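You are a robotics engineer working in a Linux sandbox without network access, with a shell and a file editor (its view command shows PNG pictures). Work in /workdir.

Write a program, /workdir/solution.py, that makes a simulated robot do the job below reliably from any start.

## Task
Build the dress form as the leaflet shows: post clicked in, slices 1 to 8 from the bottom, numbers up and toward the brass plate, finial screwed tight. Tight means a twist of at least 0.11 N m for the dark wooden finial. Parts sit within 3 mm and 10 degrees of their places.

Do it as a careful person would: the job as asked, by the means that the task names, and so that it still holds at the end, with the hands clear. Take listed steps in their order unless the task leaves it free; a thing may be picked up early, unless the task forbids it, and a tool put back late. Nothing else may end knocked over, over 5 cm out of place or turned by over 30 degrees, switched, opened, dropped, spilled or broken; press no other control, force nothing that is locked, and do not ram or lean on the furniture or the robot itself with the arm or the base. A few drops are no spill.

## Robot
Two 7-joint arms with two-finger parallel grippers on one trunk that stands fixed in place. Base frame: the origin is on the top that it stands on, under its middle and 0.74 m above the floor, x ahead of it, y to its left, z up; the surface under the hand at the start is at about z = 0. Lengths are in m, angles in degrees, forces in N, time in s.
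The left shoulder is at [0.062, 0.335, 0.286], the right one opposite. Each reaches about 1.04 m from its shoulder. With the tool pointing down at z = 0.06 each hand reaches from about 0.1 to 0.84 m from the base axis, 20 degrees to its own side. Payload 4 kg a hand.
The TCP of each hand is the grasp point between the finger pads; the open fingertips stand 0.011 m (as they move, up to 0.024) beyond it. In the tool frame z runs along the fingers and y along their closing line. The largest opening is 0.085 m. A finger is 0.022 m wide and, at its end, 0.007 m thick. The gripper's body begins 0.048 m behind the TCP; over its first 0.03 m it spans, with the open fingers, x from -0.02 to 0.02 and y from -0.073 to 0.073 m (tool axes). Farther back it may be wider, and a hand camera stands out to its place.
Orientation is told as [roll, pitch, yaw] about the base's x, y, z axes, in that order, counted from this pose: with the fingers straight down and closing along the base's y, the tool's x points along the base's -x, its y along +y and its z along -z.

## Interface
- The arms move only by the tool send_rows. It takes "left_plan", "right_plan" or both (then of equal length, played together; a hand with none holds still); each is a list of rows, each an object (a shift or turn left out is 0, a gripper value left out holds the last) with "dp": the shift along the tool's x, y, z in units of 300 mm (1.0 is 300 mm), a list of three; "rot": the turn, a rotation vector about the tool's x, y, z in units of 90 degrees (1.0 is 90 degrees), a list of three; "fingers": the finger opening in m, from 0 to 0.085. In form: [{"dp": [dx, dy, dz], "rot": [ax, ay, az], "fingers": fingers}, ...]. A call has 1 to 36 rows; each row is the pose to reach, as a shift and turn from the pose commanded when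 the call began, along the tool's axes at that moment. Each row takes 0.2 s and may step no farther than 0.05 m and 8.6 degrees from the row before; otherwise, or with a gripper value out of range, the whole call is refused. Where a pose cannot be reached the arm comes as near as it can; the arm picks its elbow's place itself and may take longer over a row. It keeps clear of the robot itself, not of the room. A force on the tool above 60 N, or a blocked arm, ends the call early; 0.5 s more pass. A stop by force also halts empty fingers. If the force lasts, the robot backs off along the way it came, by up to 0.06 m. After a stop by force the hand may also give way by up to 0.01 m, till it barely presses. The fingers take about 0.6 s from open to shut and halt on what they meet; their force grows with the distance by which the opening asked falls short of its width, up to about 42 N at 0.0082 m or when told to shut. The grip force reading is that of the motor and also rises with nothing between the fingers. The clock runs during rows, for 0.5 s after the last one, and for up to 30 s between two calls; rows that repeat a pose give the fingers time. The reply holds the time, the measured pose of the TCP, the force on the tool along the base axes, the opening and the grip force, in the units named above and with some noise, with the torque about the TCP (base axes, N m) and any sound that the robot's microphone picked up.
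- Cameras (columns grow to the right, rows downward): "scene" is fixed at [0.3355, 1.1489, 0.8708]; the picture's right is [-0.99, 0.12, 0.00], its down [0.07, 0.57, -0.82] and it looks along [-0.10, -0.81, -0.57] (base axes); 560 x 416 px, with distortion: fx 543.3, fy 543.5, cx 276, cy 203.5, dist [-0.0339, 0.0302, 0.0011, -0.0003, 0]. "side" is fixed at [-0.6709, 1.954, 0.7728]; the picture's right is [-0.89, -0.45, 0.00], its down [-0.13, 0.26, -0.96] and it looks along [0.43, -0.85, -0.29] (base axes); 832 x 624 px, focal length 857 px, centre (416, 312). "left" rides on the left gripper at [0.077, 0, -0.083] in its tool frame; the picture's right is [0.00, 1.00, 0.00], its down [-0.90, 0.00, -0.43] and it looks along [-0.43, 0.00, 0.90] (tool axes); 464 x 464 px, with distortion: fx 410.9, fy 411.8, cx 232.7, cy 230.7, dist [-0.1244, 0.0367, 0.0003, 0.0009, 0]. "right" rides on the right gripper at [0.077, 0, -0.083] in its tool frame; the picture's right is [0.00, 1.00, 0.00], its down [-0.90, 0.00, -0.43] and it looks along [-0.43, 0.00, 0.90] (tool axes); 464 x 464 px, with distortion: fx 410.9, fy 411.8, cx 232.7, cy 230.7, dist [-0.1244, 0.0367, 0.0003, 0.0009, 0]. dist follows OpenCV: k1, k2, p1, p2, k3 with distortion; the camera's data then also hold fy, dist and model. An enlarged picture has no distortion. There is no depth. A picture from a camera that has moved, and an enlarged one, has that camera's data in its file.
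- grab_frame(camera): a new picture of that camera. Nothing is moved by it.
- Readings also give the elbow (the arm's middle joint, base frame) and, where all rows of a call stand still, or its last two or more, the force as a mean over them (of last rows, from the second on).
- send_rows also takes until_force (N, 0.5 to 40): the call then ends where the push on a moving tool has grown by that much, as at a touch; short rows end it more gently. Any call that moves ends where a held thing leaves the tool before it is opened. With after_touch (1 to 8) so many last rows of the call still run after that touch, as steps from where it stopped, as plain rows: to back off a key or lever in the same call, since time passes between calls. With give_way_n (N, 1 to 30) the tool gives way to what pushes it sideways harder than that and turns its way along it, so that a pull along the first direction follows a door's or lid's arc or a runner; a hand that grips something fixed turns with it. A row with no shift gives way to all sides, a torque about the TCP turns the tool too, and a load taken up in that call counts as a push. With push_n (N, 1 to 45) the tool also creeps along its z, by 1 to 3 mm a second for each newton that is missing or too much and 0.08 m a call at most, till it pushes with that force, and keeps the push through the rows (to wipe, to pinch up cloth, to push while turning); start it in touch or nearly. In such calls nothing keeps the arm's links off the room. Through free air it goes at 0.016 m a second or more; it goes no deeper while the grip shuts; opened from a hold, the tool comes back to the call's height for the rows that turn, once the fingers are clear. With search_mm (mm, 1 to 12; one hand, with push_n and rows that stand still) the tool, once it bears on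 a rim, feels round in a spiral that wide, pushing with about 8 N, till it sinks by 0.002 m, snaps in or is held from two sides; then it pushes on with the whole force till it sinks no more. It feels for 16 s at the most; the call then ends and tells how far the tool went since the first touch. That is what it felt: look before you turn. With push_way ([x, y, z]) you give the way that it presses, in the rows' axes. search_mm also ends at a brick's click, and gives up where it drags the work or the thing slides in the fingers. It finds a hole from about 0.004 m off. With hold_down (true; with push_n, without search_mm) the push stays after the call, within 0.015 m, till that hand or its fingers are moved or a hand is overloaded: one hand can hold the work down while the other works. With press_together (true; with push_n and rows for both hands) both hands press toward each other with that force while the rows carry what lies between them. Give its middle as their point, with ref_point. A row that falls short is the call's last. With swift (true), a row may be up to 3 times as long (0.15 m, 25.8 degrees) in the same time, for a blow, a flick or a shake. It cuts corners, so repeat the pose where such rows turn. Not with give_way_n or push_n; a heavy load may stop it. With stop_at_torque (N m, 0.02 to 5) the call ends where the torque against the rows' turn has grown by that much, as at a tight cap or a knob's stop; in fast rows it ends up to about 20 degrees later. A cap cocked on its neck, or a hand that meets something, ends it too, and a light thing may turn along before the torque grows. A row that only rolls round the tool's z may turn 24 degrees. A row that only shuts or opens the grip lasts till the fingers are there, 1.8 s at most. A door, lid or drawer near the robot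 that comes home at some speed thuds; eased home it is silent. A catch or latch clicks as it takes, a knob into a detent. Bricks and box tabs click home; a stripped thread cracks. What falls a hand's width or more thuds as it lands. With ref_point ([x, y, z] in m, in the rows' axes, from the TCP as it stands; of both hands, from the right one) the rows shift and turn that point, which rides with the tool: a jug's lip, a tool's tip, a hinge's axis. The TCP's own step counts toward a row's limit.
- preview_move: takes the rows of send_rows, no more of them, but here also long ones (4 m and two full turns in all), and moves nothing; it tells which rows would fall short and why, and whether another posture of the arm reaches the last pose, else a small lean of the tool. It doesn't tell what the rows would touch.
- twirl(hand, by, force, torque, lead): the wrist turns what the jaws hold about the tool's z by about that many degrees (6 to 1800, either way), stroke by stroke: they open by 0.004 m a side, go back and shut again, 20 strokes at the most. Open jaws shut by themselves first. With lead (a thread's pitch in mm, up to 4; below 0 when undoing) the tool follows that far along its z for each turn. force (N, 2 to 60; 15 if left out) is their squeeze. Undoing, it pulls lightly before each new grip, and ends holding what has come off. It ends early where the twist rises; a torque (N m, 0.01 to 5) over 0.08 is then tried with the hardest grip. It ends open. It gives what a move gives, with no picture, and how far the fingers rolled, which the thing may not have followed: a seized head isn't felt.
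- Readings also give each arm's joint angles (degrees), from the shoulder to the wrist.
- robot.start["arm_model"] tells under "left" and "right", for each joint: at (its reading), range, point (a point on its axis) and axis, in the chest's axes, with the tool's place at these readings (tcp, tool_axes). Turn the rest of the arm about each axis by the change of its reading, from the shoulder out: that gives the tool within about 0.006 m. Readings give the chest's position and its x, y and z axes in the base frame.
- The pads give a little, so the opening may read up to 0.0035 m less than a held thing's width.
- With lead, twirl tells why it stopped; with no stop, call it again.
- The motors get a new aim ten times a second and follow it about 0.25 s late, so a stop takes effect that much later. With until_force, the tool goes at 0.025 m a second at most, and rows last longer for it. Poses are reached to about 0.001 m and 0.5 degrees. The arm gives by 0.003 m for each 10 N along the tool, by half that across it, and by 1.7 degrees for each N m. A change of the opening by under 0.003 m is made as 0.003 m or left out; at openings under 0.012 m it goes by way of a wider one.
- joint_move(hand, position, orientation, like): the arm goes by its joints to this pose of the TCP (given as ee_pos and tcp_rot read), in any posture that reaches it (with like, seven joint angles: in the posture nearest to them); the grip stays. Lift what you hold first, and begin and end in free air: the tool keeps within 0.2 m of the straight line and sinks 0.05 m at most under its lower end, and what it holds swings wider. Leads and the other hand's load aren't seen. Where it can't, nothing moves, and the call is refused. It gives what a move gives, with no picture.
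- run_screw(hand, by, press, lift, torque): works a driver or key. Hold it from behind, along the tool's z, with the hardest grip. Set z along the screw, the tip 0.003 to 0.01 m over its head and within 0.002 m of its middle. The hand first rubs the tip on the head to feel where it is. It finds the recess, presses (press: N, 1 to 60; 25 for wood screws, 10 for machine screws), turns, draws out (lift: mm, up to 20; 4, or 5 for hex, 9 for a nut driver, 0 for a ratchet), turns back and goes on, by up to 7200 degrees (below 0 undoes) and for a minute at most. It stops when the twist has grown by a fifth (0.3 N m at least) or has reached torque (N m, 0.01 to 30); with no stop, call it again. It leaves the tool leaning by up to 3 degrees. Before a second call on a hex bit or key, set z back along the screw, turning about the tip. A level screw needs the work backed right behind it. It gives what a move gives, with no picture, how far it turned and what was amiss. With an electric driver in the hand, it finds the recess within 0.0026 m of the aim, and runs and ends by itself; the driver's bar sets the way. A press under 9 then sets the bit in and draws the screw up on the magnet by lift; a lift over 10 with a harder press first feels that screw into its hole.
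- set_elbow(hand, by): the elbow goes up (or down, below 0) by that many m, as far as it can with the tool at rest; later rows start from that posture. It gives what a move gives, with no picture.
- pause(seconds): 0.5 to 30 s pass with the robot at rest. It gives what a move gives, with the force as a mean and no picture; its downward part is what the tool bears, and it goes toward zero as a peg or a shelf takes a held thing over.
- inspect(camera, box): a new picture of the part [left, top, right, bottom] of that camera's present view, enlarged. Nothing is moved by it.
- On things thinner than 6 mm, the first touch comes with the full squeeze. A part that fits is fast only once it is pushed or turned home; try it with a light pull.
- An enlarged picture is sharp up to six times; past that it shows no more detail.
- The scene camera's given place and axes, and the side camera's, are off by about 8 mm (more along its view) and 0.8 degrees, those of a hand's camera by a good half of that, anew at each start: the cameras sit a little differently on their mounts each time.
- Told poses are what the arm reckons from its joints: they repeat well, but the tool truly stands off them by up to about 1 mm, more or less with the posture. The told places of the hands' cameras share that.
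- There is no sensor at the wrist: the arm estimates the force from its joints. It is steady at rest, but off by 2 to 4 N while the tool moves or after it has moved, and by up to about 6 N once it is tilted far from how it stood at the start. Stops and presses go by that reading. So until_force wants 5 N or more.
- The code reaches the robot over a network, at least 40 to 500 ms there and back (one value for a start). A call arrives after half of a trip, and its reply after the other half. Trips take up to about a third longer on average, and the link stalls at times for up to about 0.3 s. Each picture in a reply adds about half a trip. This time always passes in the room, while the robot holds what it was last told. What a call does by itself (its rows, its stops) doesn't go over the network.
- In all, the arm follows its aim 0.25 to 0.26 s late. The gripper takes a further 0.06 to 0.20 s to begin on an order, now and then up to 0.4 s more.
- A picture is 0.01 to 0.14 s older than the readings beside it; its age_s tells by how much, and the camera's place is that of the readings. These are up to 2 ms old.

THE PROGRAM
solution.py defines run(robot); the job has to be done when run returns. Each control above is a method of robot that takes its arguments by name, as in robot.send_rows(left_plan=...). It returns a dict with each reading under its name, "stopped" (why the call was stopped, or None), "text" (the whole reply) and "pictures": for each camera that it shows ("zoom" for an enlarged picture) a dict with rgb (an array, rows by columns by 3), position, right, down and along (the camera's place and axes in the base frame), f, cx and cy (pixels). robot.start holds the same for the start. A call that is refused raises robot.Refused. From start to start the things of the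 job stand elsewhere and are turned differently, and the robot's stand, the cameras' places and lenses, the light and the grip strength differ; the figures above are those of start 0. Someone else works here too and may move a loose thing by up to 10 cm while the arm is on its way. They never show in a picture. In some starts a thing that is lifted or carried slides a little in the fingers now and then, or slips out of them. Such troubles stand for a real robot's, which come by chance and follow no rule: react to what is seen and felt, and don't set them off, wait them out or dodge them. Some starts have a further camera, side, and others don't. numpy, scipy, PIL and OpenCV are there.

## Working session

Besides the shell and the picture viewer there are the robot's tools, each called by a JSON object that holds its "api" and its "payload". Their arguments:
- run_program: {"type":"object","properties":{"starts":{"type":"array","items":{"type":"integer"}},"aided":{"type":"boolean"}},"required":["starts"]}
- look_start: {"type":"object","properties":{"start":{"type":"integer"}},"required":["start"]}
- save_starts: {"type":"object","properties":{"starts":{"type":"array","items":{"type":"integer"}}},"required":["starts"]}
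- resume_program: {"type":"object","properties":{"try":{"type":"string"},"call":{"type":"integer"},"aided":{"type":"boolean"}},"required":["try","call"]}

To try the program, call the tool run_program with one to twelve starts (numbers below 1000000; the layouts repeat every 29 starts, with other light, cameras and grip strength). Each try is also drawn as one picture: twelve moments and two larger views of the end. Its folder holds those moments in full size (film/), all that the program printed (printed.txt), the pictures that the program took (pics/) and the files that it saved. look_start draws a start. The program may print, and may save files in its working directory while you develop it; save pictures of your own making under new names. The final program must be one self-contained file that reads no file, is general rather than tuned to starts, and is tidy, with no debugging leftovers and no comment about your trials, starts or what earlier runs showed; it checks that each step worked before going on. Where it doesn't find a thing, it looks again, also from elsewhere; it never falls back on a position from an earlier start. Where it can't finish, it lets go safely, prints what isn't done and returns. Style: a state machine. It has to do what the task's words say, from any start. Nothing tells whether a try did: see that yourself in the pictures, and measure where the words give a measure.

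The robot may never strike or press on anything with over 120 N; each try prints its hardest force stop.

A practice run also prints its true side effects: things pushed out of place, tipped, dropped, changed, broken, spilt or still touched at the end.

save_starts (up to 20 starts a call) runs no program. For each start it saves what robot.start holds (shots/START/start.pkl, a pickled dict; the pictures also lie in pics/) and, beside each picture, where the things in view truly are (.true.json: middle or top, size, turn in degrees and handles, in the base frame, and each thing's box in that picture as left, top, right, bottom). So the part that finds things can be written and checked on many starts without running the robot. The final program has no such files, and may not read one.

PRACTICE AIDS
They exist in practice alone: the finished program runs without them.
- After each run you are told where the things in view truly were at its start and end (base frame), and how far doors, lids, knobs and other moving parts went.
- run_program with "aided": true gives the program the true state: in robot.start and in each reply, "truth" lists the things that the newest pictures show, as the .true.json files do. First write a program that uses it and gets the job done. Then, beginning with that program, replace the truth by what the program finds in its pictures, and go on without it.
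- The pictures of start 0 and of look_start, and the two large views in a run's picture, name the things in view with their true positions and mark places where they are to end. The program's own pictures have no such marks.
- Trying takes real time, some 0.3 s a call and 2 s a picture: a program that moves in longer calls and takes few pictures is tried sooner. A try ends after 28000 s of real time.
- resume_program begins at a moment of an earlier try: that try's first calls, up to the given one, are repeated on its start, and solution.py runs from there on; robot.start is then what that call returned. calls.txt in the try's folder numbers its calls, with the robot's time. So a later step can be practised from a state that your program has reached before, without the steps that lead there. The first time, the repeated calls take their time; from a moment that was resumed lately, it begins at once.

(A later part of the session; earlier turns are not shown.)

```bash
cd /workdir && cat src/k_job.py
```

```text
# --------------------------------------------------------------------------------------------------------------
# The job, as a state machine: each state does one step, checks it, and returns the next state
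# --------------------------------------------------------------------------------------------------------------

TOUCH = 7.0
SQUEEZE = 0.009
PUSHES = (18, 25, 32, 39, 45, 45)
GIVE = (1, 1, 2)  # How the arm yields along the tool's axes; a push aimed that much aside comes out straight.
TWIST, MOST_TURNING = 0.2, 3000
FINIAL_HOLD = 0.0324
MOST_TROUBLES, MOST_RESTS = 9, 6

# Where to try for a hole (mm), along the camera's view, in which it judges less well, and across it.
PROBES = sorted(((0.5 * i, 0.8 * j) for i in range(-7, 8) for j in range(-2, 3) if (i + j) % 2 == 0),
                key=lambda probe: np.hypot(probe[0] / 2, probe[1]))[:21]

# How a held part may have slid (mm) and tipped (degrees) between the pads.
SLIPS = [(0, 0), (4, 0), (-4, 0), (8, 0), (-8, 0), (12, 0), (6, 12), (6, -12), (16, 0), (14, 12), (14, -12)]


def without_spin(old, body):
    """The body's pose, turned about its own axis so as to be as like the old pose as it can be."""
    return pose(swing_onto(old[:3, 2], body.pose[:3, 2]) @ old[:3, :3], body.pose[:3, 3])


class Job:
    def __init__(self, robot):
        self.crew = Crew(robot)
        self.table, self.planner = self.crew.table, Planner(self.crew)
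        self.name, self.plan, self.arm = 'post', None, self.crew.right
        self.on_part = self.width = self.squeezed_to = self.seated = None
        self.troubles = self.rests = self.searches = 0
        self.last_seen = np.array([0.37, 0.1])
        self.form_in_doubt = self.tight = False

    def run(self, state):
        while state:
            snapshot(self, state)  # DEV
            try:
                state = state()
            except Trouble as trouble:
                print(f'{self.name}: {trouble}')
                log('TROUBLE', self.name, trouble)  # DEV
                self.troubles += 1
                state = self.recover if self.troubles < MOST_TROUBLES else self.give_up

    @property
    def shape(self):
        return SHAPES[self.name]

    @property
    def held(self):
        return Body(self.shape, self.arm.tool @ inverse(self.on_part))

    @property
    def holding(self):
        return self.on_part is not None and self.arm.opening > self.squeezed_to + 3 * MM

    @property
    def clicked(self):
        return any(re.search('snap|click', sound) for sound in self.arm.link.sounds)

    def close_up(self, body):
        return self.arm.camera.shoot(body.middle, np.linalg.norm(body.shape.half[[0, 2]]) + 0.012)

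    def hold(self, on_part):
        """Note how the hand holds the part; None when it is empty."""
        self.on_part, self.arm.load = on_part, np.zeros((0, 4))
        if on_part is not None:
            points = apply(inverse(on_part), self.shape.points[::len(self.shape.points) // 60])
            self.arm.load = np.column_stack([points, np.full(len(points), 2 * MM)])

    def check_hold(self):
        if not self.holding:
            raise Trouble('it slipped out of the fingers')

    def look_in_hand(self, covers=()):
        """Measure how the part lies in the fingers."""
        self.check_hold()
        tool, shape = self.arm.tool, POST_END if self.name == 'post' else self.shape
        before, pads = Body(shape, self.held.pose), tool @ pose(place=(0, 0, 0.012))
        play = (0.002, 0.0005, 0.002, 0.5, 4, 0.5) if self.name == 'post' else (0.004, 0.001, 0.004, 4, 8, 4)
        picture, fits = self.close_up(before), []
        for slide, tip in SLIPS:
            tipped = pads @ pose(turn(Y, tip)) @ inverse(pads) @ before.pose
            body = Body(shape, shifted(tipped, -slide * MM * before.pose[:3, 2]))
            fits.append(fit(body, [picture], play, NARROWING[1:], covers, about=pads))
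            if body.match > 0.75:
                break
        body = fit(max(fits, key=lambda body: body.match), [picture], play, NARROWING[3:], covers, about=pads)
        log('in hand', round(body.match, 2), (body.middle - before.middle) @ tool[:3, :3] * 1000, rotation_vector((inverse(before.pose) @ body.pose)[:3, :3]))  # DEV
        seen_as('hand', picture, body)  # DEV
        if body.match < 0.4:
            raise Trouble('it is not seen in the fingers')
        self.hold(inverse(without_spin(before.pose, body) if self.name in ROUND else body.pose) @ tool)

    def sink(self, goal, step, force=TOUCH):
        """Go gently straight to the goal, or to a touch before it. Returns how far above it the hand is."""
        self.arm.glide(goal, step=step, until_force=force)
        return self.arm.tool[2, 3] - goal[2, 3]

    def let_go(self):
        self.arm.grip(max(self.width + RELEASE + MM, 0.02))
        self.hold(None)

    def seen_at(self, frame):
        """The part as the hand's camera sees it close to that pose on the form, or None."""
        expected = Body(self.shape, frame)
        picture, covers = self.close_up(expected), [body for body in self.table.form if body.shape is not self.shape]
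        body = fit(Body(self.shape, frame), [picture], (0.005, 0.005, 0.005, 2, 2, 10), covers=covers)
        seen_as('seated', picture, body)  # DEV
        log('SEATED', self.name, round(body.match, 2), (body.middle - expected.middle) * 1000, rotation_vector((inverse(frame) @ body.pose)[:3, :3]))  # DEV
        return body if body.match > 0.4 and np.linalg.norm(body.middle - expected.middle) < 4 * MM else None

    # The states

    def look_around(self):
        """Calibrate each camera, and survey the table on its side."""
        crew, table = self.crew, self.table
        for self.arm in (crew.right, crew.left):
            if not self.arm.calibrated:
                crew.calibrate(self.arm)
                log('cal', self.arm.name, self.arm.camera.correction[:3, 3], rotation_vector(self.arm.camera.correction[:3, :3]), table.foot.pose[:3, 3])  # DEV
            if not table.leaflet:
                crew.find_leaflet(self.arm)
            if self.arm.name in table.unseen:
                crew.survey(self.arm, np.array([0.37, table.middle + 0.24 * self.arm.side]), 70 * self.arm.side)
                del table.unseen[self.arm.name]
        table.unseen.clear()
        return self.choose

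    def choose(self):
        """Plan the next carry of the part whose turn it is."""
        waiting = [name for name in SEATS if name not in self.table.built]
        if self.form_in_doubt:
            return self.check_form
        if not waiting:
            return self.finish if self.tight else self.screw_on
        self.name = waiting[0]
        if self.name not in self.table.loose:
            return self.search
        body = self.table.loose[self.name]
        self.last_seen = body.middle[:2]
        self.plan = self.planner.plan(self.name, body) or self.planner.out_of_corner(self.name, body)
        if not self.plan or (self.plan.rest is not None and self.rests >= MOST_RESTS):
            del self.table.loose[self.name]
            raise Trouble('there is no way to take it')
        self.arm = self.plan.arm
        log('PLAN', self.name, self.arm.name, 'lean', round(np.degrees(np.arctan2(self.plan.grasp.on_part[2, 0], -self.plan.grasp.on_part[2, 2]))), 'cost', round(self.plan.cost), 'rest', None if self.plan.rest is None else self.plan.rest[:3, 3], self.plan.grasp.on_part[:3, 3] * 1000, self.plan.grasp.opening)  # DEV
        return self.approach

    def search(self):
        """Look for the part: where it last was, and then all over the table, from changing sides."""
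        table = self.table
        places = [(0.37, 0.24), (0.37, -0.24), (0.3, 0), (0.4, 0.45), (0.4, -0.45), (0.18, 0.15), (0.18, -0.15)]
        places = [np.array([x, table.middle + y]) for x, y in places]
        places = [self.last_seen] + sorted(places, key=lambda place: np.linalg.norm(place - self.last_seen))
        for place in places:
            self.searches += 1
            self.arm = self.crew.left if place[1] > table.middle else self.crew.right
            with suppress(NoWay):
                self.crew.survey(self.arm, place, 70 * self.arm.side + 137 * self.searches)
            if self.name in table.loose:
                return self.choose
        table.loose.clear()
        raise Trouble('it was not found')

    def approach(self):
        """Go over the part, and see that it still lies where it did."""
        table, arm, grasp = self.table, self.arm, self.plan.grasp
        known = table.loose[self.name]
        self.planner.tried.append((self.name, grasp.tool))
        arm.grip(grasp.opening)
        self.crew.travel(arm, [[backed(grasp.tool, HOVER), grasp.tool]])
        picture, covers = self.close_up(known), table.bodies(self.name)
        tilting = 0.02 if self.name == 'post' else 5
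        body = Body(self.shape, known.pose)
        for rising, reaches in ((0.0005, NARROWING), (0.0001, NARROWING[3:])):
            table.settle(fit(body, [picture], (0.01, 0.01, rising, tilting, tilting, 10), reaches, covers))
        seen_as('look', picture, body)  # DEV
        change = (body.pose if self.name.startswith('slice') else without_spin(known.pose, body)) @ inverse(known.pose)
        log('look', round(body.match, 2), (body.middle - known.middle) * 1000, rotation_vector(change[:3, :3]), 'tilt', round(body.tilt))  # DEV
        table.loose[self.name], grasp.tool = body, change @ grasp.tool
        off = np.linalg.norm(body.middle - known.middle) > 6 * MM
        if body.match < (0.7 if off else 0.5):
            del table.loose[self.name]
        if off or self.name not in table.loose:
            raise Trouble('it does not lie where it did')
        return self.take

    def take(self):
        """Close the fingers on the part and lift it."""
        arm, grasp, taper = self.arm, self.plan.grasp, self.shape.taper
        del self.table.loose[self.name]
        arm.glide(backed(grasp.tool, 0.04))
        reached = self.sink(grasp.tool, 0.005) < 2.5 * MM
        self.squeezed_to = grasp.width - taper / 2 - SQUEEZE if self.name != 'post' else 0
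        if reached:
            arm.grip(self.squeezed_to)
        if not (reached and -4 * MM - 0.6 * taper < arm.opening - grasp.width < 3 * MM):
            arm.grip(grasp.opening)
            arm.glide(backed(grasp.tool, HOVER))
            raise Trouble('the fingers did not get hold of it')
        self.width = arm.opening
        self.hold(grasp.on_part)
        arm.glide(shifted(grasp.tool, 0.01 * Z), shifted(grasp.tool, HOVER * Z), step=0.012)
        self.check_hold()
        if self.plan.rest is None:
            self.look_in_hand()
            return self.carry
        self.rests += 1
        return self.put_down

    def put_down(self):
        """Put the part down on its rest, or else back where it lay, to take it anew."""
        table, arm, grasp = self.table, self.arm, self.plan.grasp
        tool = grasp.tool if self.plan.rest is None else self.plan.rest @ grasp.on_part
        self.crew.travel(arm, [self.planner.rest_path(tool)])
        self.last_seen = tool[:2, 3]
        self.check_hold()
        with suppress(Trouble):
            self.look_in_hand()
        points = apply(tool @ inverse(self.on_part), self.shape.points)
        tool = shifted(tool, (table.floor(points, -3 * MM) - points[:, 2]).max(initial=0) * Z)
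        arm.glide(shifted(tool, 0.012 * Z))
        self.sink(shifted(tool, -0.5 * MM * Z), 0.002)
        body = table.settled(self.name, self.held)
        self.let_go()
        arm.glide(backed(arm.aim, HOVER))
        picture = self.close_up(body)
        fit(body, [picture], (0.02, 0.02, 0.001, 0.5, 0.5, 20), covers=table.bodies())
        log('put down', round(body.match, 2), body.middle, body.tilt)  # DEV
        seen_as('rest', picture, body)  # DEV
        if body.match > 0.6:
            table.loose[self.name] = table.settle(body)
        return self.choose

    def carry(self):
        """Bring the part to the form, and see exactly where the post's tip, or the foot's slot, is."""
        table, arm, name = self.table, self.arm, self.name
        goals = seat_poses(name, table.seat(name))
        costs = self.planner.goal_costs(name, [Grasp(arm.tool, self.on_part, self.width, 0, 0)], goals, 4 * MM)[0]
        if not np.isfinite(costs.min()) or abs((self.on_part - self.plan.grasp.on_part)[2, 3]) > 0.011:
            raise Trouble('it has shifted too far in the fingers')
        goals = goals[costs <= costs.min() + 30]
        seated = goals[self.crew.travel(arm, [self.planner.seat_path(name, goal, self.on_part) for goal in goals])]
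        self.look_in_hand(table.form)
        self.form_in_doubt, foot = True, table.foot
        if name == 'post':
            picture = arm.camera.shoot(foot.middle, 0.07)
            seen = fit(Body(foot.shape, foot.pose), [picture], (0.005, 0.005, 2e-4, 0.05, 0.05, 3), covers=[self.held])
        else:
            picture = arm.camera.shoot(apply(foot.pose, (0, 0, POST_TOP - 0.011)), 0.028)
            seen = find_post_top(picture, foot.pose, table.built, self.held)
        stands = pose(turn(Z, heading(seen.pose[:3, 0])), np.append(seen.middle[:2], foot.pose[2, 3]))
        seen_as('top', picture, seen)  # DEV
        log('top', round(seen.match, 2), (stands - foot.pose)[:3, 3] * 1000, round(heading((inverse(foot.pose) @ stands)[:3, 0]), 1))  # DEV
        if seen.match < 0.5:
            raise Trouble('the form is not seen where it stood')
        self.seated = stands @ inverse(foot.pose) @ seated
        foot.pose = between(foot.pose, stands, 0.5)
        return self.click_in if name == 'post' else self.thread

    def over(self, top, height, offset=(0, 0, 0)):
        """The tool pose that holds the part as on its seat, but with its underside that far over the top."""
        return shifted(self.seated @ self.on_part, (top + height - SEATS[self.name]) * Z + offset)

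    def feel_in(self, top, depth):
        """Lower the part by the depth past the top; where it bears on the rim, lift it and try again close by."""
        aside = unit((self.seated @ self.on_part)[:3, 1] * (1, 1, 0))
        self.arm.glide(self.over(top, OVER_TIP))
        for ahead, side in PROBES:
            offset = MM * (ahead * np.cross(aside, Z) + side * aside)
            self.look_in_hand(self.table.form)
            self.arm.glide(self.over(top, 0.006, offset), self.over(top, 0.0025, offset), step=0.008)
            if self.sink(self.over(top, -depth, offset), 0.0015) < 2 * MM:
                self.seated = shifted(self.seated, offset)
                return
            log('blocked at', self.held.pose[:3, 3], offset)  # DEV
            self.arm.glide(self.over(top, 0.008, offset), step=0.01)
        raise Trouble('it does not go in')

    def click_in(self):
        """Bring the tenon into the foot's slot, and push, harder and harder, till it is heard to click."""
        arm = self.arm
        arm.link.sounds.clear()
        self.feel_in(SHAPES['foot'].height, 0.012)
        self.sink(self.over(SEATS['post'], 0), 0.002)
        way = unit(-arm.aim[2, :3] * GIVE)
        for force in PUSHES:
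            arm.glide(arm.aim, rest=8, push_n=force, push_way=way.tolist())
            if self.clicked:
                log('snap at', force, self.held.pose[:3, 3])  # DEV
                return self.leave
        arm.glide(shifted(arm.aim, -0.015 * Z), arm.aim, step=MM)
        if not self.clicked:
            raise Trouble('it did not click in')
        return self.leave

    def thread(self):
        """Lower the part over the post's tip and down to its seat."""
        seat = SEATS[self.name]
        self.feel_in(POST_TOP, min(0.03, POST_TOP - seat))
        for _ in range(3):
            if self.sink(self.over(seat, -MM), 0.005) < 7 * MM:
                return self.leave
            log('jammed at', self.held.pose[:3, 3])  # DEV
            self.look_in_hand(self.table.form)
            self.arm.glide(self.over(self.held.pose[2, 3], 2 * MM), step=0.003)
        raise Trouble('it does not go down the post')

    def leave(self):
        """Let go, draw back, and see that the part sits on its seat."""
        self.let_go()
        self.arm.glide(withdrawn(self.arm.aim), step=0.015)
        self.last_seen = self.seated[:2, 3]
        if not self.seen_at(self.seated):
            raise Trouble('it is not seen on its seat')
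        self.form_in_doubt = False
        return self.tick_off

    def tick_off(self):
        self.table.built.append(self.name)
        self.troubles = self.rests = 0
        return self.choose

    def check_form(self):
        """After a trouble at the form: see where it stands, and whether the part has come to its seat after all."""
        table, name = self.table, self.name
        self.form_in_doubt = False
        self.arm = self.crew.find_form(self.arm)
        log('form at', table.foot.pose[:3, 3], heading(table.foot.pose[:3, 0]), table.foot.match)  # DEV
        if name not in table.missing():
            return self.choose
        if name == 'post':
            return self.tick_off if self.clicked else self.choose
        body = Body(self.shape, table.seat(name))
        place, picture = body.middle, self.close_up(body)
        fit(body, [picture], (0.005, 0.005, 0.003, 2, 2, 10), covers=table.form)
        seen_as('check', picture, body)  # DEV
        there = likeness(name, body, [picture]) > SURE and np.linalg.norm(body.middle - place) < 8 * MM
        return self.tick_off if there else self.choose

    def screw_on(self):
        """Take the finial from straight above, screw it down, and try twice that it takes the twist."""
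        arm, seat = self.arm, self.table.seat('finial')
        tools = [seat @ pose(hand_axes(azimuth, 0), FINIAL_HOLD * Z) for azimuth in range(0, 360, 30)]
        arm.grip(0.045)
        tool = tools[self.crew.travel(arm, [[withdrawn(tool), tool] for tool in tools])]
        self.form_in_doubt = True
        finial = self.seen_at(seat) or self.seen_at(shifted(seat, -THREAD_LENGTH * Z))
        if not finial:
            self.table.built.remove('finial')
            raise Trouble('it is not seen on the post')
        tool = shifted(tool, finial.middle - Body(self.shape, seat).middle)
        if self.sink(tool, 0.005) > 2.5 * MM:
            raise Trouble('the fingers do not get round it')
        taut = arm.twirl(MOST_TURNING, TWIST) and arm.twirl(90, 1.1 * TWIST)
        arm.grip(0.045)
        arm.glide(withdrawn(arm.aim), step=0.015)
        if not (self.seen_at(shifted(finial.pose, (SEATS['finial'] - THREAD_LENGTH - finial.pose[2, 3]) * Z)) and taut):
            raise Trouble('it is not screwed down tight')
        self.tight = True
        return self.finish

    def recover(self):
        """Get clear of the form, and put back what the hand holds."""
        table, arm = self.table, self.arm
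        if self.on_part is not None and not self.holding:
            self.last_seen = arm.tool[:2, 3]
            self.let_go()
        if self.on_part is None:
            return self.look_around if table.unseen else self.choose
        part = self.held.pose
        if np.linalg.norm((part - table.foot.pose)[:2, 3]) < 0.02:
            top = SHAPES['foot'].height if self.name == 'post' else POST_TOP
            self.sink(shifted(arm.aim, max(top + OVER_TIP - part[2, 3], 0) * Z), 0.005, 15)
        self.plan.rest = None
        return self.put_down

    def finish(self):
        self.crew.clear_away()
        print('The dress form is built.')

    def give_up(self):
        """Let go safely, and tell what is not done."""
        for step in (self.recover, self.put_down, self.let_go):
            with suppress(Trouble):
                if self.on_part is not None:
                    step()
        self.crew.clear_away()
        undone = [name for name in SEATS if name not in self.table.built] + ['tightening the finial'] * (not self.tight)
        print('Not done:', ', '.join(undone))


def run(robot):
    robot = Spy(robot)  # DEV
    job = Job(robot)
    job.run(job.look_around)
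```

{"api": "run_program", "payload": {"starts": [154,155,156,157,158,159,160,161,162,163]}}

```text
start 154: the program ran to its end; ended at 1064 s after 433 calls; force stops 0; side effects: none; picture: runs/019_start154/film.png
truly, at the start (base frame, m): dress form foot middle [0.29, -0.213, 0.014], turned -88.0 degrees; long dark sleeve middle [0.45, -0.008, 0.026], turned -54.0 degrees; dress form slice middle [0.25, -0.545, 0.017], turned -43.0 degrees; dress form slice middle [0.362, 0.112, 0.017], turned -11.0 degrees; dress form slice middle [0.229, -0.045, 0.017], turned 143.0 degrees; dress form slice middle [0.38, -0.37, 0.017], turned 67.0 degrees; dress form slice middle [0.239, 0.106, 0.017], turned -157.0 degrees; dress form slice middle [0.381, -0.505, 0.017], turned 29.0 degrees; dress form slice middle [0.36, -0.08, 0.017], turned -107.0 degrees; dress form slice middle [0.226, -0.408, 0.015], turned -63.0 degrees; short pale neck middle [0.463, -0.579, 0.017], turned -124.0 degrees; brass neck disc middle [0.493, -0.487, 0.012], turned 34.0 degrees; flat metal post middle [0.467, 0.131, 0.015], turned 92.0 degrees; dark wooden finial middle [0.462, -0.349, 0.022], turned 160.0 degrees; post board middle [0.357, 0.0, 0.016], turned -88.0 degrees; dress form leaflet middle [0.62, -0.225, 0.133], turned -87.0 degrees
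truly, at the end (base frame, m): dress form foot middle [0.29, -0.214, 0.014], turned -92.0 degrees; long dark sleeve middle [0.29, -0.214, 0.05], turned -86.0 degrees; dress form slice middle [0.292, -0.214, 0.077], turned -92.0 degrees; dress form slice middle [0.292, -0.215, 0.095], turned -92.0 degrees; dress form slice middle [0.291, -0.214, 0.113], turned -92.0 degrees; dress form slice middle [0.289, -0.214, 0.131], turned -92.0 degrees; dress form slice middle [0.286, -0.214, 0.149], turned -92.0 degrees; dress form slice middle [0.286, -0.214, 0.166], turned -92.0 degrees; dress form slice middle [0.287, -0.214, 0.184], turned -92.0 degrees; dress form slice middle [0.29, -0.214, 0.202], turned -93.0 degrees; short pale neck middle [0.291, -0.215, 0.22], turned -119.0 degrees; brass neck disc middle [0.291, -0.214, 0.233], turned -2.0 degrees; flat metal post middle [0.29, -0.214, 0.128], turned 88.0 degrees; dark wooden finial middle [0.29, -0.214, 0.254], turned -56.0 degrees
slice 8: it slipped out of the fingers
slice 8: no clear way for the left arm
The dress form is built.

start 155: the program ran to its end; ended at 1161 s after 446 calls; force stops 0; side effects: none; picture: runs/019_start155/film.png
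truly, at the start (base frame, m): dress form foot middle [0.25, -0.008, 0.014], turned -1.0 degrees; long dark sleeve middle [0.461, 0.08, 0.026], turned 62.0 degrees; dress form slice middle [0.265, -0.38, 0.017], turned -112.0 degrees; dress form slice middle [0.36, 0.26, 0.017], turned 91.0 degrees; dress form slice middle [0.272, 0.134, 0.017], turned -81.0 degrees; dress form slice middle [0.358, -0.211, 0.017], turned -62.0 degrees; dress form slice middle [0.237, 0.251, 0.017], turned 171.0 degrees; dress form slice middle [0.367, -0.31, 0.017], turned -178.0 degrees; dress form slice middle [0.369, 0.106, 0.017], turned 87.0 degrees; dress form slice middle [0.218, -0.229, 0.016], turned -5.0 degrees; short pale neck middle [0.471, -0.337, 0.017], turned 146.0 degrees; brass neck disc middle [0.456, -0.224, 0.012], turned -7.0 degrees; flat metal post middle [0.439, 0.189, 0.019], turned 117.0 degrees; dark wooden finial middle [0.539, -0.496, 0.014], turned -51.0 degrees; dress form leaflet middle [0.627, -0.087, 0.133], turned -91.0 degrees; post board middle [0.358, 0.198, 0.016], turned -89.0 degrees
truly, at the end (base frame, m): dress form foot middle [0.25, -0.008, 0.014], turned -1.0 degrees; long dark sleeve middle [0.249, -0.008, 0.05], turned -76.0 degrees; dress form slice middle [0.249, -0.007, 0.077], turned -1.0 degrees; dress form slice middle [0.25, -0.007, 0.095], turned -1.0 degrees; dress form slice middle [0.249, -0.007, 0.113], turned -1.0 degrees; dress form slice middle [0.249, -0.01, 0.131], turned -1.0 degrees; dress form slice middle [0.25, -0.012, 0.149], turned -1.0 degrees; dress form slice middle [0.249, -0.011, 0.167], turned -1.0 degrees; dress form slice middle [0.249, -0.011, 0.185], turned -2.0 degrees; dress form slice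 middle [0.249, -0.008, 0.203], turned -1.0 degrees; short pale neck middle [0.25, -0.008, 0.221], turned -155.0 degrees; brass neck disc middle [0.249, -0.008, 0.234], turned -39.0 degrees; flat metal post middle [0.25, -0.008, 0.128], turned -1.0 degrees; dark wooden finial middle [0.25, -0.008, 0.255], turned -48.0 degrees
finial: it does not lie where it did
The dress form is built.

start 156: the program ran to its end; ended at 488 s after 230 calls; force stops 0; side effects: none; picture: runs/019_start156/film.png
truly, at the start (base frame, m): dress form foot middle [0.308, -0.034, 0.014], turned -180.0 degrees; long dark sleeve middle [0.435, 0.048, 0.022], turned -95.0 degrees; dress form slice middle [0.256, -0.37, 0.017], turned -1.0 degrees; dress form slice middle [0.357, 0.246, 0.017], turned 20.0 degrees; dress form slice middle [0.242, 0.126, 0.017], turned 180.0 degrees; dress form slice middle [0.362, -0.217, 0.017], turned -98.0 degrees; dress form slice middle [0.238, 0.248, 0.017], turned -151.0 degrees; dress form slice middle [0.372, -0.342, 0.017], turned 84.0 degrees; dress form slice middle [0.359, 0.132, 0.017], turned -86.0 degrees; dress form slice middle [0.275, -0.194, 0.017], turned 79.0 degrees; short pale neck middle [0.482, -0.254, 0.017], turned 91.0 degrees; brass neck disc middle [0.5, -0.387, 0.01], turned -120.0 degrees; flat metal post middle [0.466, 0.18, 0.015], turned -144.0 degrees; dark wooden finial middle [0.503, -0.212, 0.014], turned -5.0 degrees; dress form leaflet middle [0.623, -0.03, 0.133], turned -90.0 degrees; post board middle [0.358, 0.195, 0.016], turned -90.0 degrees
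truly, at the end (base frame, m): dress form foot middle [0.308, -0.034, 0.014], turned -180.0 degrees; long dark sleeve middle [0.308, -0.034, 0.05], turned -115.0 degrees; dress form slice middle [0.538, 0.216, 0.009], turned -145.0 degrees; dress form slice middle [0.357, 0.246, 0.017], turned 20.0 degrees; dress form slice middle [0.242, 0.126, 0.017], turned 180.0 degrees; dress form slice middle [0.362, -0.217, 0.017], turned -98.0 degrees; dress form slice middle [0.238, 0.248, 0.017], turned -151.0 degrees; dress form slice middle [0.372, -0.342, 0.017], turned 84.0 degrees; dress form slice middle [0.359, 0.132, 0.017], turned -86.0 degrees; dress form slice middle [0.275, -0.194, 0.017], turned 79.0 degrees; short pale neck middle [0.482, -0.254, 0.017], turned 91.0 degrees; brass neck disc middle [0.5, -0.387, 0.01], turned -120.0 degrees; flat metal post middle [0.308, -0.034, 0.128], turned -2.0 degrees; dark wooden finial middle [0.503, -0.212, 0.014], turned -5.0 degrees
sleeve: it does not lie where it did
slice 1: the left arm was stopped on its way
slice 1: there is no way to take it
slice 1: there is no way to take it
slice 1: there is no way to take it
slice 1: there is no way to take it
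slice 1: there is no way to take it
slice 1: there is no way to take it
slice 1: there is no way to take it
slice 1: there is no way to take it
Not done: slice 1, slice 2, slice 3, slice 4, slice 5, slice 6, slice 7, slice 8, neck, disc, finial, tightening the finial

start 157: the program ran to its end; ended at 646 s after 219 calls; force stops 0; side effects: none; picture: runs/019_start157/film.png
truly, at the start (base frame, m): dress form foot middle [0.23, -0.23, 0.014], turned 11.0 degrees; long dark sleeve middle [0.47, 0.151, 0.015], turned -5.0 degrees; dress form slice middle [0.235, -0.525, 0.017], turned -68.0 degrees; dress form slice middle [0.361, 0.058, 0.017], turned 90.0 degrees; dress form slice middle [0.254, -0.089, 0.017], turned 147.0 degrees; dress form slice middle [0.374, -0.424, 0.017], turned -7.0 degrees; dress form slice middle [0.214, 0.099, 0.014], turned -58.0 degrees; dress form slice middle [0.428, -0.539, 0.017], turned -88.0 degrees; dress form slice middle [0.359, -0.068, 0.017], turned -86.0 degrees; dress form slice middle [0.24, -0.37, 0.017], turned 161.0 degrees; short pale neck middle [0.49, -0.58, 0.017], turned 109.0 degrees; brass neck disc middle [0.401, -0.337, 0.012], turned -27.0 degrees; flat metal post middle [0.492, -0.008, 0.015], turned -180.0 degrees; dark wooden finial middle [0.47, -0.425, 0.022], turned -104.0 degrees; post board middle [0.358, -0.005, 0.016], turned -90.0 degrees; dress form leaflet middle [0.626, -0.252, 0.133], turned -90.0 degrees
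truly, at the end (base frame, m): dress form foot middle [0.23, -0.23, 0.014], turned 11.0 degrees; long dark sleeve middle [0.231, -0.232, 0.05], turned 97.0 degrees; dress form slice middle [0.231, -0.23, 0.077], turned 10.0 degrees; dress form slice middle [0.23, -0.229, 0.095], turned 10.0 degrees; dress form slice middle [0.253, -0.089, 0.017], turned 147.0 degrees; dress form slice middle [0.374, -0.424, 0.017], turned -7.0 degrees; dress form slice middle [0.214, 0.099, 0.014], turned -58.0 degrees; dress form slice middle [0.428, -0.539, 0.017], turned -88.0 degrees; dress form slice middle [0.427, -0.033, 0.017], turned -85.0 degrees; dress form slice middle [0.24, -0.37, 0.017], turned 161.0 degrees; short pale neck middle [0.49, -0.58, 0.017], turned 109.0 degrees; brass neck disc middle [0.401, -0.337, 0.012], turned -27.0 degrees; flat metal post middle [0.23, -0.23, 0.128], turned 11.0 degrees; dark wooden finial middle [0.467, -0.424, 0.022], turned -180.0 degrees
slice 3: it slipped out of the fingers
slice 3: no clear way for the left arm
slice 3: no clear way for the left arm
slice 3: no clear way for the left arm
slice 3: no clear way for the left arm
slice 3: no clear way for the left arm
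slice 3: no clear way for the left arm
slice 3: no clear way for the left arm
slice 3: no clear way for the left arm
Not done: slice 3, slice 4, slice 5, slice 6, slice 7, slice 8, neck, disc, finial, tightening the finial

start 158: the program ran to its end; ended at 896 s after 411 calls; force stops 0; side effects: none; picture: runs/019_start158/film.png
truly, at the start (base frame, m): dress form foot middle [0.229, -0.025, 0.014], turned -179.0 degrees; long dark sleeve middle [0.437, 0.211, 0.026], turned -141.0 degrees; dress form slice middle [0.271, -0.318, 0.017], turned -90.0 degrees; dress form slice middle [0.346, 0.313, 0.017], turned -168.0 degrees; dress form slice middle [0.24, 0.137, 0.017], turned -172.0 degrees; dress form slice middle [0.367, -0.201, 0.017], turned 117.0 degrees; dress form slice middle [0.221, 0.265, 0.016], turned -17.0 degrees; dress form slice middle [0.371, -0.331, 0.017], turned -118.0 degrees; dress form slice middle [0.372, 0.128, 0.017], turned -169.0 degrees; dress form slice middle [0.218, -0.204, 0.016], turned 27.0 degrees; short pale neck middle [0.471, -0.308, 0.017], turned -85.0 degrees; brass neck disc middle [0.495, -0.254, 0.01], turned 85.0 degrees; flat metal post middle [0.468, 0.321, 0.015], turned 166.0 degrees; dark wooden finial middle [0.499, -0.376, 0.015], turned -10.0 degrees; dress form leaflet middle [0.623, -0.03, 0.133], turned -90.0 degrees; finial board middle [0.358, -0.255, 0.009], turned -90.0 degrees
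truly, at the end (base frame, m): dress form foot middle [0.229, -0.025, 0.014], turned -180.0 degrees; long dark sleeve middle [0.229, -0.025, 0.05], turned 0.0 degrees; dress form slice middle [0.228, -0.025, 0.077], turned 180.0 degrees; dress form slice middle [0.228, -0.026, 0.095], turned 180.0 degrees; dress form slice middle [0.228, -0.026, 0.113], turned 180.0 degrees; dress form slice middle [0.228, -0.023, 0.131], turned 180.0 degrees; dress form slice middle [0.229, -0.021, 0.149], turned 179.0 degrees; dress form slice middle [0.228, -0.021, 0.167], turned 180.0 degrees; dress form slice middle [0.228, -0.022, 0.185], turned 180.0 degrees; dress form slice middle [0.228, -0.025, 0.203], turned 180.0 degrees; short pale neck middle [0.229, -0.024, 0.221], turned -5.0 degrees; brass neck disc middle [0.228, -0.025, 0.234], turned -135.0 degrees; flat metal post middle [0.229, -0.025, 0.128], turned 0.0 degrees; dark wooden finial middle [0.229, -0.025, 0.255], turned -177.0 degrees
slice 7: it does not lie where it did
The dress form is built.

start 159: the program ran to its end; ended at 1285 s after 463 calls; force stops 0; side effects: none; picture: runs/019_start159/film.png
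truly, at the start (base frame, m): dress form foot middle [0.241, -0.041, 0.014], turned -92.0 degrees; long dark sleeve middle [0.448, 0.213, 0.026], turned -117.0 degrees; dress form slice middle [0.271, -0.318, 0.017], turned -90.0 degrees; dress form slice middle [0.361, 0.257, 0.017], turned 90.0 degrees; dress form slice middle [0.217, 0.132, 0.015], turned -156.0 degrees; dress form slice middle [0.35, -0.165, 0.017], turned 124.0 degrees; dress form slice middle [0.253, 0.244, 0.017], turned -60.0 degrees; dress form slice middle [0.384, -0.294, 0.017], turned 86.0 degrees; dress form slice middle [0.359, 0.132, 0.017], turned -86.0 degrees; dress form slice middle [0.27, -0.193, 0.017], turned -84.0 degrees; short pale neck middle [0.448, -0.335, 0.017], turned 90.0 degrees; brass neck disc middle [0.473, -0.225, 0.012], turned -163.0 degrees; flat metal post middle [0.501, 0.132, 0.013], turned 0.0 degrees; dark wooden finial middle [0.461, -0.043, 0.013], turned -69.0 degrees; post board middle [0.358, 0.195, 0.016], turned -90.0 degrees; dress form leaflet middle [0.623, -0.03, 0.133], turned -90.0 degrees
truly, at the end (base frame, m): dress form foot middle [0.241, -0.041, 0.014], turned -97.0 degrees; long dark sleeve middle [0.24, -0.041, 0.05], turned -54.0 degrees; dress form slice middle [0.242, -0.042, 0.077], turned -99.0 degrees; dress form slice middle [0.241, -0.042, 0.095], turned -98.0 degrees; dress form slice middle [0.242, -0.042, 0.113], turned -98.0 degrees; dress form slice middle [0.239, -0.041, 0.131], turned -99.0 degrees; dress form slice middle [0.237, -0.04, 0.149], turned -98.0 degrees; dress form slice middle [0.237, -0.041, 0.167], turned -98.0 degrees; dress form slice middle [0.238, -0.041, 0.185], turned -97.0 degrees; dress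 form slice middle [0.241, -0.041, 0.203], turned -97.0 degrees; short pale neck middle [0.241, -0.042, 0.221], turned -123.0 degrees; brass neck disc middle [0.241, -0.042, 0.234], turned -180.0 degrees; flat metal post middle [0.241, -0.041, 0.128], turned 82.0 degrees; dark wooden finial middle [0.241, -0.041, 0.255], turned -174.0 degrees
slice 2: the right arm was stopped on its way
neck: the right arm was stopped on its way
The dress form is built.

start 160: the program ran to its end; ended at 1021 s after 450 calls; force stops 0; side effects: none; picture: runs/019_start160/film.png
truly, at the start (base frame, m): dress form foot middle [0.34, -0.127, 0.014], turned 73.0 degrees; long dark sleeve middle [0.515, 0.183, 0.015], turned -90.0 degrees; dress form slice middle [0.232, -0.411, 0.017], turned 139.0 degrees; dress form slice middle [0.356, 0.164, 0.017], turned 91.0 degrees; dress form slice middle [0.235, 0.061, 0.017], turned 88.0 degrees; dress form slice middle [0.361, -0.292, 0.017], turned -100.0 degrees; dress form slice middle [0.261, 0.162, 0.017], turned -95.0 degrees; dress form slice middle [0.365, -0.401, 0.017], turned 128.0 degrees; dress form slice middle [0.357, 0.039, 0.017], turned -85.0 degrees; dress form slice middle [0.268, -0.271, 0.017], turned 104.0 degrees; short pale neck middle [0.494, -0.241, 0.015], turned 46.0 degrees; brass neck disc middle [0.382, -0.496, 0.009], turned -85.0 degrees; flat metal post middle [0.458, 0.106, 0.015], turned 178.0 degrees; dark wooden finial middle [0.424, -0.247, 0.022], turned -107.0 degrees; dress form leaflet middle [0.624, -0.118, 0.133], turned -89.0 degrees; finial board middle [0.358, -0.355, 0.009], turned -90.0 degrees
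truly, at the end (base frame, m): dress form foot middle [0.338, -0.127, 0.014], turned 58.0 degrees; long dark sleeve middle [0.338, -0.127, 0.05], turned 114.0 degrees; dress form slice middle [0.337, -0.127, 0.077], turned 58.0 degrees; dress form slice middle [0.338, -0.127, 0.095], turned 59.0 degrees; dress form slice middle [0.337, -0.127, 0.113], turned 58.0 degrees; dress form slice middle [0.34, -0.129, 0.131], turned 59.0 degrees; dress form slice middle [0.342, -0.13, 0.149], turned 59.0 degrees; dress form slice middle [0.342, -0.13, 0.166], turned 58.0 degrees; dress form slice middle [0.341, -0.129, 0.184], turned 57.0 degrees; dress form slice middle [0.339, -0.128, 0.202], turned 58.0 degrees; short pale neck middle [0.339, -0.128, 0.22], turned 2.0 degrees; brass neck disc middle [0.338, -0.128, 0.233], turned -21.0 degrees; flat metal post middle [0.338, -0.127, 0.128], turned 58.0 degrees; dark wooden finial middle [0.338, -0.127, 0.254], turned 141.0 degrees
slice 7: it slipped out of the fingers
slice 8: there is no way to take it
The dress form is built.

start 161: the program ran to its end; ended at 1155 s after 480 calls; force stops 0; side effects: none; picture: runs/019_start161/film.png
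truly, at the start (base frame, m): dress form foot middle [0.353, -0.132, 0.014], turned 145.0 degrees; long dark sleeve middle [0.45, 0.03, 0.026], turned 90.0 degrees; dress form slice middle [0.22, -0.429, 0.016], turned -171.0 degrees; dress form slice middle [0.359, 0.207, 0.017], turned -23.0 degrees; dress form slice middle [0.233, 0.066, 0.017], turned -62.0 degrees; dress form slice middle [0.395, -0.266, 0.017], turned 50.0 degrees; dress form slice middle [0.237, 0.171, 0.017], turned -32.0 degrees; dress form slice middle [0.368, -0.382, 0.017], turned 167.0 degrees; dress form slice middle [0.359, 0.032, 0.017], turned -86.0 degrees; dress form slice middle [0.288, -0.302, 0.017], turned 177.0 degrees; short pale neck middle [0.497, -0.435, 0.014], turned 108.0 degrees; brass neck disc middle [0.466, -0.368, 0.012], turned 18.0 degrees; flat metal post middle [0.493, 0.091, 0.015], turned 76.0 degrees; dark wooden finial middle [0.499, -0.231, 0.016], turned -2.0 degrees; post board middle [0.358, 0.095, 0.016], turned -90.0 degrees; dress form leaflet middle [0.623, -0.13, 0.133], turned -90.0 degrees
truly, at the end (base frame, m): dress form foot middle [0.352, -0.131, 0.014], turned 141.0 degrees; long dark sleeve middle [0.352, -0.13, 0.05], turned 47.0 degrees; dress form slice middle [0.351, -0.131, 0.077], turned 141.0 degrees; dress form slice middle [0.352, -0.132, 0.095], turned 141.0 degrees; dress form slice middle [0.352, -0.131, 0.113], turned 142.0 degrees; dress form slice middle [0.353, -0.13, 0.131], turned 141.0 degrees; dress form slice middle [0.355, -0.128, 0.149], turned 143.0 degrees; dress form slice middle [0.354, -0.127, 0.167], turned 142.0 degrees; dress form slice middle [0.354, -0.128, 0.185], turned 141.0 degrees; dress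 form slice middle [0.352, -0.131, 0.203], turned 141.0 degrees; short pale neck middle [0.353, -0.13, 0.221], turned -172.0 degrees; brass neck disc middle [0.352, -0.13, 0.234], turned 58.0 degrees; flat metal post middle [0.352, -0.131, 0.128], turned 141.0 degrees; dark wooden finial middle [0.352, -0.131, 0.255], turned 0.0 degrees
finial: the left arm was stopped on its way
The dress form is built.

start 162: the program ran to its end; ended at 1136 s after 476 calls; force stops 0; side effects: none; picture: runs/019_start162/film.png
truly, at the start (base frame, m): dress form foot middle [0.325, -0.028, 0.014], turned -85.0 degrees; long dark sleeve middle [0.512, 0.18, 0.022], turned -97.0 degrees; dress form slice middle [0.255, -0.34, 0.017], turned 89.0 degrees; dress form slice middle [0.361, 0.258, 0.017], turned 90.0 degrees; dress form slice middle [0.271, 0.133, 0.017], turned -82.0 degrees; dress form slice middle [0.37, -0.167, 0.017], turned -8.0 degrees; dress form slice middle [0.266, 0.258, 0.017], turned -96.0 degrees; dress form slice middle [0.364, -0.32, 0.017], turned 81.0 degrees; dress form slice middle [0.359, 0.132, 0.017], turned -86.0 degrees; dress form slice middle [0.237, -0.179, 0.017], turned 146.0 degrees; short pale neck middle [0.462, -0.399, 0.014], turned -157.0 degrees; brass neck disc middle [0.494, -0.245, 0.01], turned 163.0 degrees; flat metal post middle [0.503, 0.043, 0.01], turned -7.0 degrees; dark wooden finial middle [0.474, -0.149, 0.022], turned 33.0 degrees; dress form leaflet middle [0.623, -0.03, 0.133], turned -90.0 degrees; finial board middle [0.358, -0.257, 0.009], turned -91.0 degrees
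truly, at the end (base frame, m): dress form foot middle [0.326, -0.028, 0.014], turned -88.0 degrees; long dark sleeve middle [0.325, -0.027, 0.05], turned -152.0 degrees; dress form slice middle [0.327, -0.028, 0.077], turned -88.0 degrees; dress form slice middle [0.327, -0.028, 0.095], turned -87.0 degrees; dress form slice middle [0.327, -0.028, 0.113], turned -88.0 degrees; dress form slice middle [0.324, -0.028, 0.131], turned -88.0 degrees; dress form slice middle [0.321, -0.028, 0.149], turned -87.0 degrees; dress form slice middle [0.322, -0.028, 0.167], turned -88.0 degrees; dress form slice middle [0.323, -0.028, 0.185], turned -88.0 degrees; dress form slice middle [0.325, -0.028, 0.203], turned -89.0 degrees; short pale neck middle [0.326, -0.027, 0.221], turned -53.0 degrees; brass neck disc middle [0.326, -0.028, 0.234], turned 174.0 degrees; flat metal post middle [0.326, -0.028, 0.128], turned -88.0 degrees; dark wooden finial middle [0.326, -0.028, 0.255], turned 175.0 degrees
The dress form is built.

start 163: the program ran to its end; ended at 1130 s after 465 calls; force stops 0; side effects: none; picture: runs/019_start163/film.png
truly, at the start (base frame, m): dress form foot middle [0.29, -0.229, 0.014], turned -74.0 degrees; long dark sleeve middle [0.458, 0.106, 0.026], turned -140.0 degrees; dress form slice middle [0.232, -0.522, 0.017], turned -99.0 degrees; dress form slice middle [0.361, 0.058, 0.017], turned 90.0 degrees; dress form slice middle [0.216, -0.05, 0.015], turned 91.0 degrees; dress form slice middle [0.336, -0.358, 0.017], turned -90.0 degrees; dress form slice middle [0.218, 0.055, 0.015], turned -80.0 degrees; dress form slice middle [0.38, -0.456, 0.017], turned 3.0 degrees; dress form slice middle [0.359, -0.068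, 0.017], turned -86.0 degrees; dress form slice middle [0.214, -0.427, 0.015], turned 166.0 degrees; short pale neck middle [0.434, -0.329, 0.017], turned 79.0 degrees; brass neck disc middle [0.495, -0.539, 0.01], turned 114.0 degrees; flat metal post middle [0.492, -0.106, 0.015], turned -46.0 degrees; dark wooden finial middle [0.484, -0.373, 0.022], turned -159.0 degrees; finial board middle [0.358, -0.455, 0.009], turned -90.0 degrees; dress form leaflet middle [0.625, -0.213, 0.133], turned -90.0 degrees
truly, at the end (base frame, m): dress form foot middle [0.289, -0.23, 0.014], turned -78.0 degrees; long dark sleeve middle [0.289, -0.231, 0.05], turned -178.0 degrees; dress form slice middle [0.29, -0.23, 0.077], turned -77.0 degrees; dress form slice middle [0.29, -0.23, 0.095], turned -79.0 degrees; dress form slice middle [0.29, -0.23, 0.113], turned -74.0 degrees; dress form slice middle [0.288, -0.23, 0.131], turned -77.0 degrees; dress form slice middle [0.286, -0.231, 0.149], turned -78.0 degrees; dress form slice middle [0.286, -0.23, 0.166], turned -78.0 degrees; dress form slice middle [0.286, -0.231, 0.184], turned -79.0 degrees; dress form slice middle [0.29, -0.23, 0.202], turned -80.0 degrees; short pale neck middle [0.289, -0.23, 0.22], turned -164.0 degrees; brass neck disc middle [0.29, -0.23, 0.233], turned 161.0 degrees; flat metal post middle [0.289, -0.23, 0.128], turned 102.0 degrees; dark wooden finial middle [0.289, -0.23, 0.254], turned 166.0 degrees
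slice 7: it slipped out of the fingers
slice 8: it slipped out of the fingers
slice 8: it slipped out of the fingers
The dress form is built.
```

```bash
cd /workdir && cat sm.py lg.sh; python3 sm.py 019 | cut -c1-260
```

```text
"""sm.py run: one line of events per start"""
import sys,glob,re,os
for d in sorted(glob.glob(f'/workdir/runs/{sys.argv[1]}_start*'),key=os.path.getmtime):
    L=open(d+'/log.txt').read().split('\n'); st=int(d.split('start')[1]); out=[]; part=''
    def nums(l): return [float(x) for x in re.findall(r'-?\d+\.\d*(?:e-?\d+)?|-?\d+',l)]
    for l in L:
        if l.startswith('STATE'): call=l.split()[-1]
        if l.startswith('PLAN'):
            m=re.match(r'PLAN (\w+)( \d)? (\w)\w+ lean (\S+) cost (\d+) rest (\S)',l); part=m[1][:2] if not m[2] else 's'+m[2][1]
            if m[6]!='N' or int(m[5])>150: out.append(f"{part}:{m[3]}{m[4]}/{m[5]}{'R' if m[6]!='N' else ''}")
        elif l.startswith('TROUBLE'): out.append(f'!{call} '+l[8:60]+';')
        elif l.startswith(('blocked','jammed')): out.append(part+':'+l[:5])
        elif l.startswith('snap'): out.append('snap'+l.split()[2])
        elif 'REFUSED' in l: out.append('ref')
        elif l.startswith('in hand'):
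            v=nums(l[7:])
            if v[0]<.55 or max(map(abs,v[1:4]))>3.5 or max(map(abs,v[4:]))>5: out.append(f'{part}:hand{v[0]}{[round(x) for x in v[1:]]}'.replace(' ',''))
        elif l.startswith('top'):
            v=nums(l[3:])
            if v[0]<.55 or max(map(abs,v[1:4]))>2.8: out.append(f'{part}:top{v[0]}{[round(x) for x in v[1:]]}'.replace(' ',''))
        elif l.startswith('SEATED'):
            v=nums(l[l.index(' 0.'):])
            if v[0]<.55 or max(map(abs,v[1:4]))>2.8: out.append(f'{part}:seat{v[0]}{[round(x) for x in v[1:]]}'.replace(' ',''))
        elif ' twirl ' in l: out.append('tw'+re.search(r'rolled: (\d+)',l)[1]+('*' if 'stopped' in l else ''))
        else:
            m=re.search(r'heard: (\w+)',l)
            if m and m[1]!='snap': out.append(f'{part}:<{m[1]}>')
            m=re.search(r"stopped[^:]*: ([^;']{0,45})",l)
            if m and 'as much as' not in l: out.append(f'{part}:<{m[1]}>')
    print(f'{st}(L{st%29})',' '.join(out)[:900],'|',open(d+'/printed.txt').read().strip().split('\n')[-1][:40])
#!/bin/bash
# lg.sh run start [from-pattern] [lines]
f=$(ls -d /workdir/runs/$1_start$2)/log.txt
sed -n "/${3:-PLAN}/,\$p" $f | grep -v ' inspect ' | sed -E "s/ q \[[^]]*\]//; s/  +/ /g; s/'push_way': \[[^]]*\],?//; s/([0-9]\.[0-9]{4})[0-9]+/\1/g" | head -${4:-60} | cut -c1-${5:-330}
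156(L11) snap32 !111 sleeve it does not lie where it did; s1:r-35/179R s1:<thud> s1:<the held thing left the tool> !179 slice 1 the left arm was stopped on its way; !187 slice 1 there is no way to take it; !193 slice 1 there is no way to take it; !199 slice 1 
157(L12) po:l90/169R po:hand0.14[-2,0,21,0,11,0] snap32 ref s3:l0/157R s3:<the held thing left the tool> !190 slice 3 it slipped out of the fingers; s3:r-50/171R !206 slice 3 no clear way for the left arm; s3:l25/248R !207 slice 3 no clear way for the left arm
158(L13) snap32 !255 slice 7 it does not lie where it did; s7:hand0.91[2,-2,4,8,1,2] fi:r70/282R tw720 tw720 tw411* tw2* | The dress form is built.
161(L16) ref snap45 s3:r0/155R s3:hand0.86[0,1,4,-2,-1,-1] s3:hand0.88[2,0,5,-1,-1,0] ref s4:block s4:block s7:hand0.85[3,-2,3,7,0,2] s8:hand0.74[0,0,0,0,-5,0] fi:r-135/165R fi:<thud> fi:<the held thing left the tool> !423 finial the left arm was stopped on it
160(L15) ref po:block snap39 po:seat0.73[-1,-3,-1,0,0,0] s1:r-40/157R !292 slice 7 it slipped out of the fingers; !331 slice 8 there is no way to take it; ref fi:block tw720 tw720 tw720 tw2* tw2* | The dress form is built.
154(L9) snap45 s7:hand0.86[3,-3,4,8,1,2] s8:<the held thing left the tool> !288 slice 8 it slipped out of the fingers; s8:l60/184 !301 slice 8 no clear way for the left arm; s8:r70/204 fi:l-50/164 fi:block fi:block fi:block fi:block fi:block fi:block fi:block 
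162(L17) po:l-85/234R po:hand0.02[-8,0,-1,0,0,0] snap39 s3:l-10/212R s3:hand0.86[3,0,8,-2,-1,0] s6:hand0.85[-3,0,4,3,-2,0] di:block fi:l-55/364R ref ref tw720 tw720 tw420* tw1* | The dress form is built.
155(L10) po:hand0.7[4,0,-1,0,-5,0] snap25 s1:r-45/177 s3:r-10/166R s7:hand0.88[2,2,3,6,1,0] fi:r90/184R !378 finial it does not lie where it did; fi:r65/237R fi:block tw720 tw720 tw429* tw2* | The dress form is built.
163(L18) snap25 s3:l-25/212R s3:hand0.83[4,1,10,-2,-1,0] s5:l-45/211R ref s7:hand0.65[0,0,-5,0,6,0] s7:hand0.52[8,0,3,6,-5,5] s7:hand0.73[-4,-3,6,2,-1,1] s7:block s7:<the held thing left the tool> !310 slice 7 it slipped out of the fingers; s8:<the held thing 
159(L14) po:l95/129R po:hand0.36[-3,0,2,0,2,0] po:hand0.56[-3,0,5,0,1,0] snap18 s1:r-40/154 s2:<the held thing left the tool> !189 slice 2 the right arm was stopped on its way; s2:hand0.88[2,0,13,0,0,0] s7:hand0.77[3,-2,4,9,-1,1] ne:<the held thing left the to
```

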